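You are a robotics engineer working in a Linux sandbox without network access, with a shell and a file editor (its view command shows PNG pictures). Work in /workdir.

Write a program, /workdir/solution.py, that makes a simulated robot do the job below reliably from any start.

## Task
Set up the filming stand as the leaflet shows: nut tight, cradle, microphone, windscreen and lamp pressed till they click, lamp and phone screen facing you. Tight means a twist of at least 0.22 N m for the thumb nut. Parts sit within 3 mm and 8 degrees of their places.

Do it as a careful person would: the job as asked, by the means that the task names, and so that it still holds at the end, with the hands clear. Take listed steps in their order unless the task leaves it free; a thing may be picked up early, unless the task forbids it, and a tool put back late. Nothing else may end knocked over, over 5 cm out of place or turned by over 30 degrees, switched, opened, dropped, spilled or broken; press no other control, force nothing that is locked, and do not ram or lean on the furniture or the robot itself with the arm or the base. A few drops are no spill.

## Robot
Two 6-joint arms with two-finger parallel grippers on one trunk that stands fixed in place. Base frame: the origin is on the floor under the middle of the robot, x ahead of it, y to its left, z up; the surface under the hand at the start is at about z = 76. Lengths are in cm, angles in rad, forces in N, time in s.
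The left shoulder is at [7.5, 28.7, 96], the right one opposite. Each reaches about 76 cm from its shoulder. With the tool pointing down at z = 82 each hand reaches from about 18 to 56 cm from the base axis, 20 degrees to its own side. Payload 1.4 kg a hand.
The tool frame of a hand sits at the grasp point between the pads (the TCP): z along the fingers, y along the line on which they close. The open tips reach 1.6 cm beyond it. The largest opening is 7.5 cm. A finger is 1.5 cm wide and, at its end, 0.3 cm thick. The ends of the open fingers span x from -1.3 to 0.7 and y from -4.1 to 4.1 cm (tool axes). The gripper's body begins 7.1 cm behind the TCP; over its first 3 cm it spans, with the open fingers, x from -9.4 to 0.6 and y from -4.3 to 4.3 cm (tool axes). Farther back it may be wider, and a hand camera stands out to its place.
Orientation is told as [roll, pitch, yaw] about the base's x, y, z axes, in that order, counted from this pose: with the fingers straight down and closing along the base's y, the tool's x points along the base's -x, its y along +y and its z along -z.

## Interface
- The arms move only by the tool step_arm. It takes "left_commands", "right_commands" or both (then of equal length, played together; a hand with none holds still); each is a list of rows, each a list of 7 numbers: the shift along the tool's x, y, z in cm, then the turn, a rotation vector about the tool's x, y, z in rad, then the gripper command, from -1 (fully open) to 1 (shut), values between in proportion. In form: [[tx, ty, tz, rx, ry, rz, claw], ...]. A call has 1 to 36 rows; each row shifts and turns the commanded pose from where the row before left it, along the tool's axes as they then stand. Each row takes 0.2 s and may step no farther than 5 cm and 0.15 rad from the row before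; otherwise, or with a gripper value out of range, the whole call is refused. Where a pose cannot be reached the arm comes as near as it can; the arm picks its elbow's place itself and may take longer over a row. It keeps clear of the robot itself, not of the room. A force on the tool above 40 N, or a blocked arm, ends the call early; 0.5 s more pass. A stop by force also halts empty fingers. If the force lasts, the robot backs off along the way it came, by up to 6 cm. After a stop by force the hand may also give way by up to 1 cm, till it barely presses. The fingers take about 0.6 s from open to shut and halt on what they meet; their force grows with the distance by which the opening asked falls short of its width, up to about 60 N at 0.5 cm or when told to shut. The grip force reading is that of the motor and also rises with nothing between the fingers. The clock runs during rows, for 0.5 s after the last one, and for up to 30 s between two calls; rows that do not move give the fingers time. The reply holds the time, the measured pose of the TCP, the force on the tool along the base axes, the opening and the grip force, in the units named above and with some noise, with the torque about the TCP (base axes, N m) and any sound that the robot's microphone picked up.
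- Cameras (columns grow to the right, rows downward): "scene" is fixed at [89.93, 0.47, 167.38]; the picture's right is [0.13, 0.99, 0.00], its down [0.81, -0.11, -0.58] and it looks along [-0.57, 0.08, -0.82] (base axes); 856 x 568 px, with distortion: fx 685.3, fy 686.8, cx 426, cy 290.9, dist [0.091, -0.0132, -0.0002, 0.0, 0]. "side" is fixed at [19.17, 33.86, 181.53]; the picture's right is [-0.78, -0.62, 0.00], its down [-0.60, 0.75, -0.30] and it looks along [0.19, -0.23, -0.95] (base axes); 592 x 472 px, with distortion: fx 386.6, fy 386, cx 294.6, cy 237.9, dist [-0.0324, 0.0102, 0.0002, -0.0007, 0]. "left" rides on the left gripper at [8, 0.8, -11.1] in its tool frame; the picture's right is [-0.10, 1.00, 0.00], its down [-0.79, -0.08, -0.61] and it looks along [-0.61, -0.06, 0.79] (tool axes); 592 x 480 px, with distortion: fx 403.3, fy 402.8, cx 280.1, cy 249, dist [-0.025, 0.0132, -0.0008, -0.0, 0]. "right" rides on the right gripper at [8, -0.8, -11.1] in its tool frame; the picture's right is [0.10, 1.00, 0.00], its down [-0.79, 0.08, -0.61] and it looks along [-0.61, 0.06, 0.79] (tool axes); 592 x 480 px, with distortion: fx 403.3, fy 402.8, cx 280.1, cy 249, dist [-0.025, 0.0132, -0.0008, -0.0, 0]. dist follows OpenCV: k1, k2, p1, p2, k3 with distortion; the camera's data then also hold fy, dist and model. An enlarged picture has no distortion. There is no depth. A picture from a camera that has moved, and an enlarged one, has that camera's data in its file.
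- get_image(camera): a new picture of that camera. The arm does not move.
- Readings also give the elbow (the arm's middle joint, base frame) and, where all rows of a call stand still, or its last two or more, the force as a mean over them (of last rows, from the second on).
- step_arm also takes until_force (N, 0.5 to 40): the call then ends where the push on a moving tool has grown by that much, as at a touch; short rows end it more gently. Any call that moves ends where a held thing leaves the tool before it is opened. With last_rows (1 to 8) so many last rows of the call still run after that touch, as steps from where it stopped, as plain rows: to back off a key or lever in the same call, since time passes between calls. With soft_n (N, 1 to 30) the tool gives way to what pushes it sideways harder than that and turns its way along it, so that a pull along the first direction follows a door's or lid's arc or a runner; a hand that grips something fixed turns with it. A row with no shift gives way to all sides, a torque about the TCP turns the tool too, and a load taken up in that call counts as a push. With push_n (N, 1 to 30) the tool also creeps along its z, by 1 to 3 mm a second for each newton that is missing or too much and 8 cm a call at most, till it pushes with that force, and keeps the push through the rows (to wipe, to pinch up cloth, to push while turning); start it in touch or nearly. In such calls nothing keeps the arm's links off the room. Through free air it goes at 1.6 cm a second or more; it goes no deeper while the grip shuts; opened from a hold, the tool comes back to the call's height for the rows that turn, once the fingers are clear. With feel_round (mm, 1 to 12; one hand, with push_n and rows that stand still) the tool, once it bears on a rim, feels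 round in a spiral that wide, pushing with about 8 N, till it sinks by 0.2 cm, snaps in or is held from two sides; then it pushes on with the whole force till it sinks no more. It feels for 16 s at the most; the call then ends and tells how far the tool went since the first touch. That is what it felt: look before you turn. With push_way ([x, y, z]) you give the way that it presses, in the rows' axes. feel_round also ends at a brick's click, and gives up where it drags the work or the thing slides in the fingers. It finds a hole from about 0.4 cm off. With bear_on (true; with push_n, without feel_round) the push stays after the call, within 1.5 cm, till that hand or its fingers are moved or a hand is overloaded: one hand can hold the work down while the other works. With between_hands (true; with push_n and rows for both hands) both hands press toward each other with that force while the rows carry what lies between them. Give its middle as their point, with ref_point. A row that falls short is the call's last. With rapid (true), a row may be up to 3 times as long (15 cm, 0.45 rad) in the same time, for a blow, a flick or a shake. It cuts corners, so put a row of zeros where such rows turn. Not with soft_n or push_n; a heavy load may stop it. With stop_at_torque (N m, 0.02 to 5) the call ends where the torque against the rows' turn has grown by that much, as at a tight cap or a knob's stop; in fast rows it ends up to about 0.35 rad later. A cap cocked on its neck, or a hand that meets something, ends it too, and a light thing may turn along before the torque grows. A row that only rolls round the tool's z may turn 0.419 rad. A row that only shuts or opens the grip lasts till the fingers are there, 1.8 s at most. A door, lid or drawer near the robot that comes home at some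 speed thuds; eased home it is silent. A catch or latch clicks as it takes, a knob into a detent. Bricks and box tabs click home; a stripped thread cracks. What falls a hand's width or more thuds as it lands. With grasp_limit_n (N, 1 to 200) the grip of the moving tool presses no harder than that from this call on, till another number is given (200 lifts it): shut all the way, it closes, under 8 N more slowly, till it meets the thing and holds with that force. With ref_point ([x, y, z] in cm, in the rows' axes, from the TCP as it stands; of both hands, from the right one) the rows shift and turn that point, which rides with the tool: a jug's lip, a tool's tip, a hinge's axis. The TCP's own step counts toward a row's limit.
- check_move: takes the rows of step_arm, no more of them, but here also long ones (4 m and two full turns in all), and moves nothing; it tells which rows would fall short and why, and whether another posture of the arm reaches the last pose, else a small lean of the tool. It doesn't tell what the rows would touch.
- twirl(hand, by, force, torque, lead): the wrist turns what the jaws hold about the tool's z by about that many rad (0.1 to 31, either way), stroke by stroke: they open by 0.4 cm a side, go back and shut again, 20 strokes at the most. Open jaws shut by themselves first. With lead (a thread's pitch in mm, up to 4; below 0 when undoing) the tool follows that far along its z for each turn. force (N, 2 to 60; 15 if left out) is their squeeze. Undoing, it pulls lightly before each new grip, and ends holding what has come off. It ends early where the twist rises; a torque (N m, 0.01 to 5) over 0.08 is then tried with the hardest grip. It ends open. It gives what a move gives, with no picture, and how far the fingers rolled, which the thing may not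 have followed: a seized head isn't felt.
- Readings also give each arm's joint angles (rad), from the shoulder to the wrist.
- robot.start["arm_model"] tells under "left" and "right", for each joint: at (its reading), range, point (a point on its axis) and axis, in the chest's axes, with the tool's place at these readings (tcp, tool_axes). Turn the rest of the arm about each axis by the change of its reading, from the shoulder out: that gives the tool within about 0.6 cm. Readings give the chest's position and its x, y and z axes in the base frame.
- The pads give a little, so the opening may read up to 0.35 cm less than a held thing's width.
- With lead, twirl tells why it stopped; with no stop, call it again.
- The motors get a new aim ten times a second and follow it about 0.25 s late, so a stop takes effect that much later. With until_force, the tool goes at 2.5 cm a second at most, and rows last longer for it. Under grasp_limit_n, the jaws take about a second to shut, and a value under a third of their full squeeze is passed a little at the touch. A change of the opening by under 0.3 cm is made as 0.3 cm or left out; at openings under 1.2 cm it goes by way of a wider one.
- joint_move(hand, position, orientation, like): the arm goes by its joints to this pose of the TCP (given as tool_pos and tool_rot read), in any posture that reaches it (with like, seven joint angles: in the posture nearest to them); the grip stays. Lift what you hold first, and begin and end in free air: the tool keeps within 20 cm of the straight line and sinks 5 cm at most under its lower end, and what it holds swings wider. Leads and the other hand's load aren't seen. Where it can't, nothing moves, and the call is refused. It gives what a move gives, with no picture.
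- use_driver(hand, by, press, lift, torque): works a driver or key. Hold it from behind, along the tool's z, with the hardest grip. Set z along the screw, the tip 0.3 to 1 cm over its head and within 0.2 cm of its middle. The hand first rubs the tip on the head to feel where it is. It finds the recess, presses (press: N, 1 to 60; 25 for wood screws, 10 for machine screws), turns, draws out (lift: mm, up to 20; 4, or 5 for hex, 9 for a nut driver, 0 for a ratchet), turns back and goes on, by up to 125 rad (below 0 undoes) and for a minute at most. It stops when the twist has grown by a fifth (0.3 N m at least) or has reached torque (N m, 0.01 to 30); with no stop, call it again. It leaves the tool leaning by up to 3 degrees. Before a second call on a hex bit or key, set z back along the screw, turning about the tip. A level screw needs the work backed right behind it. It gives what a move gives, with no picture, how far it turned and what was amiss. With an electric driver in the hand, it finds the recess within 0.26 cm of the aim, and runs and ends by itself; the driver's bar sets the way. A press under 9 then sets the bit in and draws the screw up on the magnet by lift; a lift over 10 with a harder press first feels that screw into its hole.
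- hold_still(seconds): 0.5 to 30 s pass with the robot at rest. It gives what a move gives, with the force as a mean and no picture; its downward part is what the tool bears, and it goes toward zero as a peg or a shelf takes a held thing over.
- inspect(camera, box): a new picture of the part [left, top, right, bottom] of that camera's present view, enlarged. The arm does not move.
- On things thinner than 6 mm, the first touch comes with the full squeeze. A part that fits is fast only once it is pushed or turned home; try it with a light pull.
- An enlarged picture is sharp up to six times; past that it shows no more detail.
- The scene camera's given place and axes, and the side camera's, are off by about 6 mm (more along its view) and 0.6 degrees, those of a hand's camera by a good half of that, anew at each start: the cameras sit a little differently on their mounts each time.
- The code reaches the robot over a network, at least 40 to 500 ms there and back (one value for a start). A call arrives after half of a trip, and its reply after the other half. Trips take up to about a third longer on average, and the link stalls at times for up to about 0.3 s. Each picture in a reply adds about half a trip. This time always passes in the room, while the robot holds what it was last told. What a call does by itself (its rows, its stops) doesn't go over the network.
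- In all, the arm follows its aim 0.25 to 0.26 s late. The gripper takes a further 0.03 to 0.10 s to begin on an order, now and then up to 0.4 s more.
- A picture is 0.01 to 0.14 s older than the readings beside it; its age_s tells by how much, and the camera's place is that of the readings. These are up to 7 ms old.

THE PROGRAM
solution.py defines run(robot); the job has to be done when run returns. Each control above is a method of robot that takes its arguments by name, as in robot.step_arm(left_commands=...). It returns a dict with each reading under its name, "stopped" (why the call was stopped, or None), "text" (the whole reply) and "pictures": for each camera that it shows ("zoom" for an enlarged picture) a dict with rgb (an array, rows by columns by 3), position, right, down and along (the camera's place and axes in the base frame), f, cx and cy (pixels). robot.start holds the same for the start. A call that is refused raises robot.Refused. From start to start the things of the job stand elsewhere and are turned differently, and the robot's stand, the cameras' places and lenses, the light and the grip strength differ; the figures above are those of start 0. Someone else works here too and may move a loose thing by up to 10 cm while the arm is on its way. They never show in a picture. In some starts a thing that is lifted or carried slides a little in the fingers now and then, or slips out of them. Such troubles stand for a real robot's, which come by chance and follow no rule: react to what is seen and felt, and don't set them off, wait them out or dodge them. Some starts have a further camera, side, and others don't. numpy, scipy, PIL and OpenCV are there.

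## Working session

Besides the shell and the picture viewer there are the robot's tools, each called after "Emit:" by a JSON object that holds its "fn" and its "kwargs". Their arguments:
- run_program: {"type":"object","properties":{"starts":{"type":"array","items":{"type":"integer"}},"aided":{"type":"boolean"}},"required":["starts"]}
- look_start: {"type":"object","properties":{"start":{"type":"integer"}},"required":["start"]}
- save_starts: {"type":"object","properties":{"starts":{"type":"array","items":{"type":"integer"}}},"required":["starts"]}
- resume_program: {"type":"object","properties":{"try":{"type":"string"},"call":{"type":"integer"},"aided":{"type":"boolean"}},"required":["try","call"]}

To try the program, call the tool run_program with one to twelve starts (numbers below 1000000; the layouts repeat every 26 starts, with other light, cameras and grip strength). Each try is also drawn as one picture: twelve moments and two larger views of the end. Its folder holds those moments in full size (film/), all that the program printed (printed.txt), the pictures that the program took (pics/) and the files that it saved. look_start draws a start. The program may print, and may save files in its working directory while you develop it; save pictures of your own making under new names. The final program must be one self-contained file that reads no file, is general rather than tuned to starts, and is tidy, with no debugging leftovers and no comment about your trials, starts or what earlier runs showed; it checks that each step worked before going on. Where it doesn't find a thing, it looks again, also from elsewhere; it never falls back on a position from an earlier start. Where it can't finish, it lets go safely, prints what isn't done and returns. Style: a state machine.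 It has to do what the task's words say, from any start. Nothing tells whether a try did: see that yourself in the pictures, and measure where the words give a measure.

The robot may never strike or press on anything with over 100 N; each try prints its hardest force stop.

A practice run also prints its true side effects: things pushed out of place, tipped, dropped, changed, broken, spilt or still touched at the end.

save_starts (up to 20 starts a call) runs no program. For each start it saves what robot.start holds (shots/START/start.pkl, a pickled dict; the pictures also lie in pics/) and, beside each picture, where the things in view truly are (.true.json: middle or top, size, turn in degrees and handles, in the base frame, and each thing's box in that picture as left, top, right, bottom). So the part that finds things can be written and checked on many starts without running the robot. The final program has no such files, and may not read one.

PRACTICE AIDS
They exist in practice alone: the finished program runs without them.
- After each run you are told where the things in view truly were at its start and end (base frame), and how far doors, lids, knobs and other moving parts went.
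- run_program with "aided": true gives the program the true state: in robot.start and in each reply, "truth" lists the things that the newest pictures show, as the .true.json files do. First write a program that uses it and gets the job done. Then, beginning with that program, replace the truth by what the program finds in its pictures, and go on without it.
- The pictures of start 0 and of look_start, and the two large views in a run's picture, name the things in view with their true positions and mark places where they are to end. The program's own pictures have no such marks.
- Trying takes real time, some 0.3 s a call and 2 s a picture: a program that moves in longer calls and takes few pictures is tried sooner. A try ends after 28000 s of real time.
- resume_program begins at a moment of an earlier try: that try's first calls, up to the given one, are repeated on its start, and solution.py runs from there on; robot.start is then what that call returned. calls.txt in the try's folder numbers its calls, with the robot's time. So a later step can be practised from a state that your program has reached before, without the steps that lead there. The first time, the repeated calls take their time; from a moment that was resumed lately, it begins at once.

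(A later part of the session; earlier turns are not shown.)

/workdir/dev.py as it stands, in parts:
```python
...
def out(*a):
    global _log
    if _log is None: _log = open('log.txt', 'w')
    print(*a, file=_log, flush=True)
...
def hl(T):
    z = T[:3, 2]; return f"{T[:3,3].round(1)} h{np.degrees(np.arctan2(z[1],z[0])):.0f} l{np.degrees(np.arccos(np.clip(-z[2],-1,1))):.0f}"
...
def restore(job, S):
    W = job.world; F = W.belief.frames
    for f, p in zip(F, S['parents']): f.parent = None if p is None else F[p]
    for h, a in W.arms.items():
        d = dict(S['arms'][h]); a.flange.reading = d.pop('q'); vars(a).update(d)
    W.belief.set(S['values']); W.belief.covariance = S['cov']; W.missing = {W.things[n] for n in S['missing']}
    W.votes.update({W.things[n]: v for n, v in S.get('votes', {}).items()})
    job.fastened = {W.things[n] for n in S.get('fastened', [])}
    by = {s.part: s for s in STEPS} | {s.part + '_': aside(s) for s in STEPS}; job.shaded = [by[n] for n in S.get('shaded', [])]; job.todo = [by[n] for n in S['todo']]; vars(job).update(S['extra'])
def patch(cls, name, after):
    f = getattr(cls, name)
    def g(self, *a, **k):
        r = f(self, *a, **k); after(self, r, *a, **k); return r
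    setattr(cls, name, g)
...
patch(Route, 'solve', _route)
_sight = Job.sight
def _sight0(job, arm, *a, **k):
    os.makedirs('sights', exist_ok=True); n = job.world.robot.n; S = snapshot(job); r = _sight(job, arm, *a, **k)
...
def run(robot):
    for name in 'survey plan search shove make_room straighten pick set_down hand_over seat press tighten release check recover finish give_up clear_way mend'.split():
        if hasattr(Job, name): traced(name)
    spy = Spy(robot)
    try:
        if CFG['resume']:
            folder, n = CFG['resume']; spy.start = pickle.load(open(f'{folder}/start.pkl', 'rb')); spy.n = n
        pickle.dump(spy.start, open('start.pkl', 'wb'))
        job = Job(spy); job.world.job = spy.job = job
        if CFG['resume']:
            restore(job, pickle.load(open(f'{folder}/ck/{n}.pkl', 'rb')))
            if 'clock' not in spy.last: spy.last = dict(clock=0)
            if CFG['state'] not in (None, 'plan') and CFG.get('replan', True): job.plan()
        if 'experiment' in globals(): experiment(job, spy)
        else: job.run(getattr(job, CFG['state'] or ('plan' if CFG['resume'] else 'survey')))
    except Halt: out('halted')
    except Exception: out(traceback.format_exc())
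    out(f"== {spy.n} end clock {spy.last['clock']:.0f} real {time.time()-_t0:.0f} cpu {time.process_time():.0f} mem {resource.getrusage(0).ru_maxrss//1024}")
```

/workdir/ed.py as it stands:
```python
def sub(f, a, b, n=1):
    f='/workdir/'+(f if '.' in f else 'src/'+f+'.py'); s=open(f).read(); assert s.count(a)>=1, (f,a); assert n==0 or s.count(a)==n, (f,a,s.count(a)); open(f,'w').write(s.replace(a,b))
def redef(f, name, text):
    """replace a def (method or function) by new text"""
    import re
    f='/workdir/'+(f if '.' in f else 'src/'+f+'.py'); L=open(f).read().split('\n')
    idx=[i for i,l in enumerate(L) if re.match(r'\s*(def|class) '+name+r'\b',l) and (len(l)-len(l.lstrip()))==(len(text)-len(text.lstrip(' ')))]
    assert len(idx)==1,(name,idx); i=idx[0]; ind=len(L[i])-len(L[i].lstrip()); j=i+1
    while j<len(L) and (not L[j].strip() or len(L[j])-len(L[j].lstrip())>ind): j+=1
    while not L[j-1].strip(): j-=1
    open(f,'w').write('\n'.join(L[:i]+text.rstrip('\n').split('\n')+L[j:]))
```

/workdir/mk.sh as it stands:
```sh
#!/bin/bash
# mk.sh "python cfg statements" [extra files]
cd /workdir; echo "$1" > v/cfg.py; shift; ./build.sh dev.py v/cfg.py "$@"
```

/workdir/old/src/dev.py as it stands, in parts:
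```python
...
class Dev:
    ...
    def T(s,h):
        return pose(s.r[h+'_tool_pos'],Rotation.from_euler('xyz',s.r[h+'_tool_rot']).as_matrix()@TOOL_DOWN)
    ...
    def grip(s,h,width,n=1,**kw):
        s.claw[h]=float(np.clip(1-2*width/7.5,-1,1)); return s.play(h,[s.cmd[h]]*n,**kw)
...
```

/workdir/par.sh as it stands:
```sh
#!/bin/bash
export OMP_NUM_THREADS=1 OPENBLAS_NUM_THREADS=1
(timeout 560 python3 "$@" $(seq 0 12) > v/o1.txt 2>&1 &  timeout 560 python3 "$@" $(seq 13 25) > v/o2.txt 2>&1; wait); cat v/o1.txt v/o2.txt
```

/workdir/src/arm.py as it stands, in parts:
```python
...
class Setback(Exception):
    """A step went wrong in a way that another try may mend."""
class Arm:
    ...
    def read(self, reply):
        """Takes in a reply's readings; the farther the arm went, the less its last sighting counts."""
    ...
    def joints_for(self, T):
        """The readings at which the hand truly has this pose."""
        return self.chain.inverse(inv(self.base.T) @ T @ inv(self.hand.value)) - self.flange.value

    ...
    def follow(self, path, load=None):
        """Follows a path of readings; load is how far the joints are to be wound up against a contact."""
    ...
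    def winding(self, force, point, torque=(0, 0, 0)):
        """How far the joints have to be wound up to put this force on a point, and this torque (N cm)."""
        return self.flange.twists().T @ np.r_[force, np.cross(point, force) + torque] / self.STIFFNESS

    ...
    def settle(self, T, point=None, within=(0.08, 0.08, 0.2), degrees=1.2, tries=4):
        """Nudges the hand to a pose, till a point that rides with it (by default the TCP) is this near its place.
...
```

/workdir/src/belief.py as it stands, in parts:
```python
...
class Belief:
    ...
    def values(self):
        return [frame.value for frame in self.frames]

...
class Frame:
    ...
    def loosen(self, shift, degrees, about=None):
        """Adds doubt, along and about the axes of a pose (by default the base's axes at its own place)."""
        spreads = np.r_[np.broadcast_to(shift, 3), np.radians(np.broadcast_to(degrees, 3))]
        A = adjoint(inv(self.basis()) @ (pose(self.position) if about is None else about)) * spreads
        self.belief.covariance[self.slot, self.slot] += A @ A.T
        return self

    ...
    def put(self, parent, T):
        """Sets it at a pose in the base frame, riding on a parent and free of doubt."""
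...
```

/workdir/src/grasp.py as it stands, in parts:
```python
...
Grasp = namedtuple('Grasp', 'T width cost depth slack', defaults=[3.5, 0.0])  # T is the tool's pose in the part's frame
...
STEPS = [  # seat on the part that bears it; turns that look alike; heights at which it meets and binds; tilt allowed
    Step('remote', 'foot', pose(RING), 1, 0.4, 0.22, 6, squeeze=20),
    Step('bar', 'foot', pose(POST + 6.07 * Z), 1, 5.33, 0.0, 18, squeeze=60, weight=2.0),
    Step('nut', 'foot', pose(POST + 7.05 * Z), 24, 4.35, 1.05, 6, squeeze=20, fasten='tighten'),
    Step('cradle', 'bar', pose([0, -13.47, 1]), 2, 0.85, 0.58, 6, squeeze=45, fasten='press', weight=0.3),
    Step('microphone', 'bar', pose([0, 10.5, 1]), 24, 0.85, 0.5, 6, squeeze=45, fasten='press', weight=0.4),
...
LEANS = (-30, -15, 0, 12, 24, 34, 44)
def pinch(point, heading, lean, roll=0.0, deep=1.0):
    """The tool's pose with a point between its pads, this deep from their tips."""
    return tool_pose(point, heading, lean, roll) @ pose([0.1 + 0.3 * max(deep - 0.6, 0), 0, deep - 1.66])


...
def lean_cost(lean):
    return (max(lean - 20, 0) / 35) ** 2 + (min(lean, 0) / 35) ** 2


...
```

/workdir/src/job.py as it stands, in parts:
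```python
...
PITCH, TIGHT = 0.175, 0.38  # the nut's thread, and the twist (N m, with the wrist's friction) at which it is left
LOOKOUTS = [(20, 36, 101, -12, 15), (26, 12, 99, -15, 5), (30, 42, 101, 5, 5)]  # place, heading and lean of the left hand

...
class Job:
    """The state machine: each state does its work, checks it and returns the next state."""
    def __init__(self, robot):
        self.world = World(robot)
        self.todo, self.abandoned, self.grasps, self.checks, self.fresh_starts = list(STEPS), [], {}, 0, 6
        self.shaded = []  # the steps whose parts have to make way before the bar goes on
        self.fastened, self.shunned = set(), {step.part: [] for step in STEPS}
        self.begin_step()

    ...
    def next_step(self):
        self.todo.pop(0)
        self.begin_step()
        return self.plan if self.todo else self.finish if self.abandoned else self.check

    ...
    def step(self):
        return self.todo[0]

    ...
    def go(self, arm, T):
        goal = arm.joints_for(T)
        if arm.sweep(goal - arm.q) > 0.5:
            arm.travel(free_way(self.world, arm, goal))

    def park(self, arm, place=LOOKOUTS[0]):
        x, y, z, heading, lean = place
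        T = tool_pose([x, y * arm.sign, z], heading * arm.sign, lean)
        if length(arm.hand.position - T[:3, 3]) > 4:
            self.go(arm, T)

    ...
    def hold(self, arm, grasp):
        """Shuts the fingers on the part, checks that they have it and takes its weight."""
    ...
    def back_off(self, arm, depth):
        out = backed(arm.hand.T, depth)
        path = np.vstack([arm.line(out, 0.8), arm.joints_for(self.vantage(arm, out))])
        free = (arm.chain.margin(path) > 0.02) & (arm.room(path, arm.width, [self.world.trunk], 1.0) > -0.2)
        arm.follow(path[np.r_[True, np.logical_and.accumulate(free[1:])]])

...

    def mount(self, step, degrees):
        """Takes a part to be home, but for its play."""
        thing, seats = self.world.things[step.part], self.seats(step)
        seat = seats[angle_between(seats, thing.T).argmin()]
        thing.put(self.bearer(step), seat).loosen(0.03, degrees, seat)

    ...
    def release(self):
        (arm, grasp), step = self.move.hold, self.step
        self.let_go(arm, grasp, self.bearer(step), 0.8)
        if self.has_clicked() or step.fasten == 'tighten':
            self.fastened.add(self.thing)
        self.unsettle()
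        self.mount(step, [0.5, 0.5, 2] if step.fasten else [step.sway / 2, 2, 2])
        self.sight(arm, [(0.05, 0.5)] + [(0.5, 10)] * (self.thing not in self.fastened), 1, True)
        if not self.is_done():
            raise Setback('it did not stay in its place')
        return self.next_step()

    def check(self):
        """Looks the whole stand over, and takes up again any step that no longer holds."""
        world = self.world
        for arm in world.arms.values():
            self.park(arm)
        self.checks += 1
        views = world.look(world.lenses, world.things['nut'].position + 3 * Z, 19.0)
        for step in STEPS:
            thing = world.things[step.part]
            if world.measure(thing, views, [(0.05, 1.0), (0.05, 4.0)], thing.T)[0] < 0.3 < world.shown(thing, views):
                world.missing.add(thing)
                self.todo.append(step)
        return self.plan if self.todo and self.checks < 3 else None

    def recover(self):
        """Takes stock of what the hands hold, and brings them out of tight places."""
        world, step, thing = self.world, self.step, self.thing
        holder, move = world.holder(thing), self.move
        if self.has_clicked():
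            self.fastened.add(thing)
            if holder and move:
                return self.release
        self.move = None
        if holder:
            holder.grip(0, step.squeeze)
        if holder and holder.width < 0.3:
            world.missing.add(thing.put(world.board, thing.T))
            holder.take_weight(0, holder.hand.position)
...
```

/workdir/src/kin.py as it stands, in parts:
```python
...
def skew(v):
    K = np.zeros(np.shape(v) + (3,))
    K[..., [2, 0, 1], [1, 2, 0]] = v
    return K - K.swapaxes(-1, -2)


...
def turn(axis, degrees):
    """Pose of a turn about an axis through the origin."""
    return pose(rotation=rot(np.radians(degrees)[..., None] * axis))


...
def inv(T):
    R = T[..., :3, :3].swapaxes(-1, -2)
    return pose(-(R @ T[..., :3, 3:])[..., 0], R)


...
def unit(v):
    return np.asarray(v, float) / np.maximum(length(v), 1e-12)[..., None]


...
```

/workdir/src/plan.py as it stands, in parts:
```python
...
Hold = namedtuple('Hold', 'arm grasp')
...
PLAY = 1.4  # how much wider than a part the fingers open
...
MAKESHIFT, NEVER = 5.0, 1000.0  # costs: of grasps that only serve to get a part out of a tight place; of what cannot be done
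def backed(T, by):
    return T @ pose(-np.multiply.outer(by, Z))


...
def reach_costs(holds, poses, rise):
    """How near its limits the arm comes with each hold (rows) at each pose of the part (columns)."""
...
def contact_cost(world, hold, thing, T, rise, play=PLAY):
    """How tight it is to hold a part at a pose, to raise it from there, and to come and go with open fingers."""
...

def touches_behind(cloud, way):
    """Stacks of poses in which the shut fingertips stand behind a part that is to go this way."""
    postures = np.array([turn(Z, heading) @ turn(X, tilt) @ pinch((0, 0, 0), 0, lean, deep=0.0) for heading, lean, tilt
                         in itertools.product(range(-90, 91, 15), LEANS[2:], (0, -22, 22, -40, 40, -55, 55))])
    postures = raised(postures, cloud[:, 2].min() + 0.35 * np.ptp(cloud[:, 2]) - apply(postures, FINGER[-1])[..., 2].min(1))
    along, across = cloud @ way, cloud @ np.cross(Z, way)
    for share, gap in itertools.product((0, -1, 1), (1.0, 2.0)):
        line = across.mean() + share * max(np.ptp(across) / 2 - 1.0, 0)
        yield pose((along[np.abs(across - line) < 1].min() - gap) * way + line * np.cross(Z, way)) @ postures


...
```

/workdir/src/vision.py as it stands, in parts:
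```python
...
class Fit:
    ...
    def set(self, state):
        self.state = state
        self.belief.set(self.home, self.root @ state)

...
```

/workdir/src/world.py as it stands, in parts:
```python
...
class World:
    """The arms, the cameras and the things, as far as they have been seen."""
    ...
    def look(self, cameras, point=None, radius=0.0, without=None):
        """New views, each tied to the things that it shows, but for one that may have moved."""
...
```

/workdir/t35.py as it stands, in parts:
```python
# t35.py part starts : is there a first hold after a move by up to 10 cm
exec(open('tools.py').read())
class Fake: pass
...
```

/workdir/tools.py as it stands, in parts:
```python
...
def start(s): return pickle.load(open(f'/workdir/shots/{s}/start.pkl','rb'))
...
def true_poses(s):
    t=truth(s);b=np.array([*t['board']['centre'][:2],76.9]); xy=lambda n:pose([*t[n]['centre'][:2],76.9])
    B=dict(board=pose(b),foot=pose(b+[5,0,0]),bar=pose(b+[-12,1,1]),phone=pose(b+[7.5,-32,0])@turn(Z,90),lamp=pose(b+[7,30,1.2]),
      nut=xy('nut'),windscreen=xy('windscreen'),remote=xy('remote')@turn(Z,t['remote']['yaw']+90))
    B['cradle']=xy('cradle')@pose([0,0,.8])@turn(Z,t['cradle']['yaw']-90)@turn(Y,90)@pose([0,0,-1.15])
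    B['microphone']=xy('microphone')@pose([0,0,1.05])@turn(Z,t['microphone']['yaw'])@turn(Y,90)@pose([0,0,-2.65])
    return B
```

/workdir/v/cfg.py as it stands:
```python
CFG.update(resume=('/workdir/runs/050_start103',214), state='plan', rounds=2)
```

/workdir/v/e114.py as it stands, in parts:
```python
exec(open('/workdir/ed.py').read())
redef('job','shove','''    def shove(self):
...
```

```bash
cd /workdir && cp -r src src_bak13 && cat > v/e115.py <<'EOF'
exec(open('/workdir/ed.py').read())
sub('plan','''def touches_behind(''','''def end_hold(world, bar):
    """The best hold near an end of the mounted bar."""
    holds = [Hold(arm, Grasp(pinch([0, y, 0.5], heading, lean, deep=0.7), 3.0, lean_cost(lean) - 0.3 * abs(y)))
             for arm, y, heading, lean in itertools.product(world.arms.values(), (-14, -11, 10), (90, -90), LEANS)]
    costs = reach_costs(holds, bar.T[None], 0.0)[:, 0] + [contact_cost(world, hold, bar, bar.T, 0.0) for hold in holds]
    if costs.min() >= NEVER:
        raise Setback('no hand can square the bar')
    return holds[np.argmin(costs + [hold.grasp.cost for hold in holds])]


def touches_behind(''')
sub('job','''    def mount(self''','''    def skew(self, cameras):
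        """Measures by how many degrees the bar is turned against the foot."""
        bar, foot = self.world.things['bar'], self.world.things['foot']
        bar.loosen(0.02, [0.1, 0.1, 0.7], bar.T)
        self.world.look(cameras, bar.position, 14.0)
        return math.degrees((inv(foot.T) @ bar.T)[1, 0])

    def mount(self''')
sub('job','''            raise Setback('it did not stay in its place')
        return self.next_step()
''','''            raise Setback('it did not stay in its place')
        return self.square if step.fasten == 'tighten' else self.next_step()

    def square(self):
        """Turns the bar within the play of its key till it runs along the foot; the nut is then tightened anew."""
        world, bar = self.world, self.world.things['bar']
        for arm in world.arms.values():
            self.park(arm)
        if not self.squarings or abs(self.skew(world.lenses)) < 0.6:
            return self.next_step()
        self.squarings -= 1
        arm, grasp = end_hold(world, bar)
        arm.grip(grasp.width + PLAY)
        self.go(arm, backed(bar.T @ grasp.T, grasp.depth + 1))
        for back in (2.5, 0):
            amiss = DRAG - self.skew([arm.side])
            arm.settle(backed(bar.T @ grasp.T, back), within=0.15, degrees=2, tries=2)
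        self.fastened.discard(self.thing)
        arm.grip(0, 15)
        goal = bar.T @ turn(Z, amiss) @ inv(bar.T) @ arm.hand.T
        way, q = unit(goal[:3, 3] - arm.hand.position), arm.joints_for(goal)
        for force in np.arange(0.5, 5.6, 0.5):
            arm.follow([q] * 2, arm.winding(force * way, arm.hand.position))
            if np.sign(amiss) * (DRAG - self.skew([arm.side])) < 0.15:
                break
        arm.follow([arm.q], 0)
        arm.grip(grasp.width + PLAY)
        self.back_off(arm, grasp.depth)
        return self.tighten
''')
sub('job',"""LOOKOUTS = [""","""DRAG = 0.65  # degrees by which the nut's last twist takes the bar along
LOOKOUTS = [""")
sub('job',"self.todo, self.abandoned, self.grasps, self.checks, self.fresh_starts = list(STEPS), [], {}, 0, 6\n","self.todo, self.abandoned, self.grasps = list(STEPS), [], {}\n        self.checks, self.fresh_starts, self.squarings = 3, 6, 2  # how many of each are left\n")
sub('job',"        self.checks += 1\n","        self.checks -= 1\n")
sub('job',"self.todo and self.checks < 3","self.todo and self.checks")
EOF
python3 v/e115.py; sed -i 's/ make_room / make_room square /' dev.py; python3 - <<'EOF'
exec(open('/workdir/ed.py').read())
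sub('dev.py',"_sight = Job.sight\n","patch(Job, 'skew', lambda j, r, c: out(f'  {j.world.robot.n} skew {r:+.2f} {list(c)}'))\n_sight = Job.sight\n")
sub('dev.py',"vars(job).update(S['extra'])","vars(job).update(S['extra']); job.checks = job.checks or 3")
EOF
cat > t39.py <<'EOF'
exec(open('tools.py').read())
class Fake: pass
for s in map(int,sys.argv[1:]):
    r=Fake(); r.start=start(s); W=World(r); P=true_poses(s); W.missing=set(); W.board.put(None,P['board'])
    for n,t in W.things.items(): t.put(W.board,P[n])
    for st in STEPS[:3]: W.things[st.part].put(W.things[st.on],W.things[st.on].T@st.seat)
    try: h=end_hold(W,W.things['bar']); print(s,h.arm.side[0],hl(W.things['bar'].T@h.grasp.T),end=' | ')
    except Setback: print(s,'NONE',end=' | ')
print()
EOF
./mk.sh "CFG.update(stop_at=('cradle','pick'))"; ./par.sh t39.py
```

```text
Traceback (most recent call last):
  File "/workdir/t39.py", line 7, in <module>
    try: h=end_hold(W,W.things['bar']); print(s,h.arm.side[0],hl(W.things['bar'].T@h.grasp.T),end=' | ')
                                                              ^^
NameError: name 'hl' is not defined. Did you mean: 'h'?
Traceback (most recent call last):
  File "/workdir/t39.py", line 7, in <module>
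    try: h=end_hold(W,W.things['bar']); print(s,h.arm.side[0],hl(W.things['bar'].T@h.grasp.T),end=' | ')
                                                              ^^
NameError: name 'hl' is not defined. Did you mean: 'h'?
```

```bash
cd /workdir && ls && cat t39.py && cat v/e115.py && cat par.sh
```

```text
__pycache__
armdata.pkl
bench.py
build.sh
cad.json
cad0.py
cadfit.py
camfix.pkl
cases.txt
clicks.py
dev.py
ed.py
exp.py
finger.npy
lagfit.py
lags.py
lg.sh
mk.sh
mont.py
off.py
old
par.sh
pb.sh
pic.py
pics
refit.py
runs
shots
solution.py
src
src_bak10
src_bak11
src_bak12
src_bak13
src_bak5
src_bak6
src_bak7
src_bak8
src_bak9
start0
t1.py
t10.py
t11.py
t12.py
t13.py
t14.py
t15.py
t16.py
t17.py
t18.py
t19.py
t2.py
t20.py
t21.py
t22.py
t23.py
t24.py
t25.py
t26.py
t27.py
t28.py
t29.py
t3.py
t30.py
t31.py
t32.py
t33.py
t34.py
t35.py
t36.py
t37.py
t38.py
t39.py
t4.py
t5.py
t6.py
t7.py
t8.py
t9.py
tools.py
v
exec(open('tools.py').read())
class Fake: pass
for s in map(int,sys.argv[1:]):
    r=Fake(); r.start=start(s); W=World(r); P=true_poses(s); W.missing=set(); W.board.put(None,P['board'])
    for n,t in W.things.items(): t.put(W.board,P[n])
    for st in STEPS[:3]: W.things[st.part].put(W.things[st.on],W.things[st.on].T@st.seat)
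    try: h=end_hold(W,W.things['bar']); print(s,h.arm.side[0],hl(W.things['bar'].T@h.grasp.T),end=' | ')
    except Setback: print(s,'NONE',end=' | ')
print()
exec(open('/workdir/ed.py').read())
sub('plan','''def touches_behind(''','''def end_hold(world, bar):
    """The best hold near an end of the mounted bar."""
    holds = [Hold(arm, Grasp(pinch([0, y, 0.5], heading, lean, deep=0.7), 3.0, lean_cost(lean) - 0.3 * abs(y)))
             for arm, y, heading, lean in itertools.product(world.arms.values(), (-14, -11, 10), (90, -90), LEANS)]
    costs = reach_costs(holds, bar.T[None], 0.0)[:, 0] + [contact_cost(world, hold, bar, bar.T, 0.0) for hold in holds]
    if costs.min() >= NEVER:
        raise Setback('no hand can square the bar')
    return holds[np.argmin(costs + [hold.grasp.cost for hold in holds])]


def touches_behind(''')
sub('job','''    def mount(self''','''    def skew(self, cameras):
        """Measures by how many degrees the bar is turned against the foot."""
        bar, foot = self.world.things['bar'], self.world.things['foot']
        bar.loosen(0.02, [0.1, 0.1, 0.7], bar.T)
        self.world.look(cameras, bar.position, 14.0)
        return math.degrees((inv(foot.T) @ bar.T)[1, 0])

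    def mount(self''')
sub('job','''            raise Setback('it did not stay in its place')
        return self.next_step()
''','''            raise Setback('it did not stay in its place')
        return self.square if step.fasten == 'tighten' else self.next_step()

    def square(self):
        """Turns the bar within the play of its key till it runs along the foot; the nut is then tightened anew."""
        world, bar = self.world, self.world.things['bar']
        for arm in world.arms.values():
            self.park(arm)
        if not self.squarings or abs(self.skew(world.lenses)) < 0.6:
            return self.next_step()
        self.squarings -= 1
        arm, grasp = end_hold(world, bar)
        arm.grip(grasp.width + PLAY)
        self.go(arm, backed(bar.T @ grasp.T, grasp.depth + 1))
        for back in (2.5, 0):
            amiss = DRAG - self.skew([arm.side])
            arm.settle(backed(bar.T @ grasp.T, back), within=0.15, degrees=2, tries=2)
        self.fastened.discard(self.thing)
        arm.grip(0, 15)
        goal = bar.T @ turn(Z, amiss) @ inv(bar.T) @ arm.hand.T
        way, q = unit(goal[:3, 3] - arm.hand.position), arm.joints_for(goal)
        for force in np.arange(0.5, 5.6, 0.5):
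            arm.follow([q] * 2, arm.winding(force * way, arm.hand.position))
            if np.sign(amiss) * (DRAG - self.skew([arm.side])) < 0.15:
                break
        arm.follow([arm.q], 0)
        arm.grip(grasp.width + PLAY)
        self.back_off(arm, grasp.depth)
        return self.tighten
''')
sub('job',"""LOOKOUTS = [""","""DRAG = 0.65  # degrees by which the nut's last twist takes the bar along
LOOKOUTS = [""")
sub('job',"self.todo, self.abandoned, self.grasps, self.checks, self.fresh_starts = list(STEPS), [], {}, 0, 6\n","self.todo, self.abandoned, self.grasps = list(STEPS), [], {}\n        self.checks, self.fresh_starts, self.squarings = 3, 6, 2  # how many of each are left\n")
sub('job',"        self.checks += 1\n","        self.checks -= 1\n")
sub('job',"self.todo and self.checks < 3","self.todo and self.checks")
#!/bin/bash
export OMP_NUM_THREADS=1 OPENBLAS_NUM_THREADS=1
(timeout 560 python3 "$@" $(seq 0 12) > v/o1.txt 2>&1 &  timeout 560 python3 "$@" $(seq 13 25) > v/o2.txt 2>&1; wait); cat v/o1.txt v/o2.txt
```

```bash
cd /workdir && wc -l src/*.py && cat build.sh mk.sh
```

```text
   195 src/arm.py
   108 src/belief.py
   119 src/grasp.py
    46 src/hand.py
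    22 src/head.py
   605 src/job.py
   149 src/kin.py
    90 src/parts.py
   314 src/plan.py
   206 src/search.py
   173 src/shape.py
   263 src/vision.py
   190 src/world.py
  2480 total
#!/bin/bash
# build.sh [extra files] -> solution.py
cd /workdir; F=""; for f in head kin shape parts hand grasp belief vision arm world plan search job; do [ -f src/$f.py ] && F="$F src/$f.py"; done; cat $F "$@" > solution.py; python3 -m py_compile solution.py
#!/bin/bash
# mk.sh "python cfg statements" [extra files]
cd /workdir; echo "$1" > v/cfg.py; shift; ./build.sh dev.py v/cfg.py "$@"
```

```bash
cd /workdir && sed -i 's/,hl(W.things\[.bar.\].T@h.grasp.T)/,np.round(h.grasp.T[:3,3],1)/' t39.py && ./par.sh t39.py
```

```text
0 r [ -0.  -14.5   1.3] | 1 r [ -0.  -14.5   1.3] | 2 r [ -0.  -14.5   1.3] | 3 r [ -0.  -14.5   1.3] | 4 r [  0.  -14.1   1.5] | 5 l [ -0.  -13.5   1.3] | 6 r [ -0.  -14.5   1.3] | 7 r [ -0.  -14.5   1.3] | 8 l [ -0.  -13.5   1.3] | 9 r [ -0.  -14.5   1.3] | 10 NONE | 11 NONE | 12 r [ -0.  -14.5   1.3] | 
13 r [ -0.  -14.5   1.3] | 14 NONE | 15 r [ -0.  -14.5   1.3] | 16 r [  0.  -14.1   1.5] | 17 r [  0.  -14.1   1.5] | 18 r [ -0.  -14.5   1.3] | 19 r [ -0.  -14.5   1.3] | 20 r [ -0.  -14.5   1.3] | 21 NONE | 22 r [ -0.  -14.5   1.3] | 23 r [ -0.  -14.5   1.3] | 24 r [ -0.  -14.5   1.3] | 25 l [ -0.  -13.5   1.3] | 
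```

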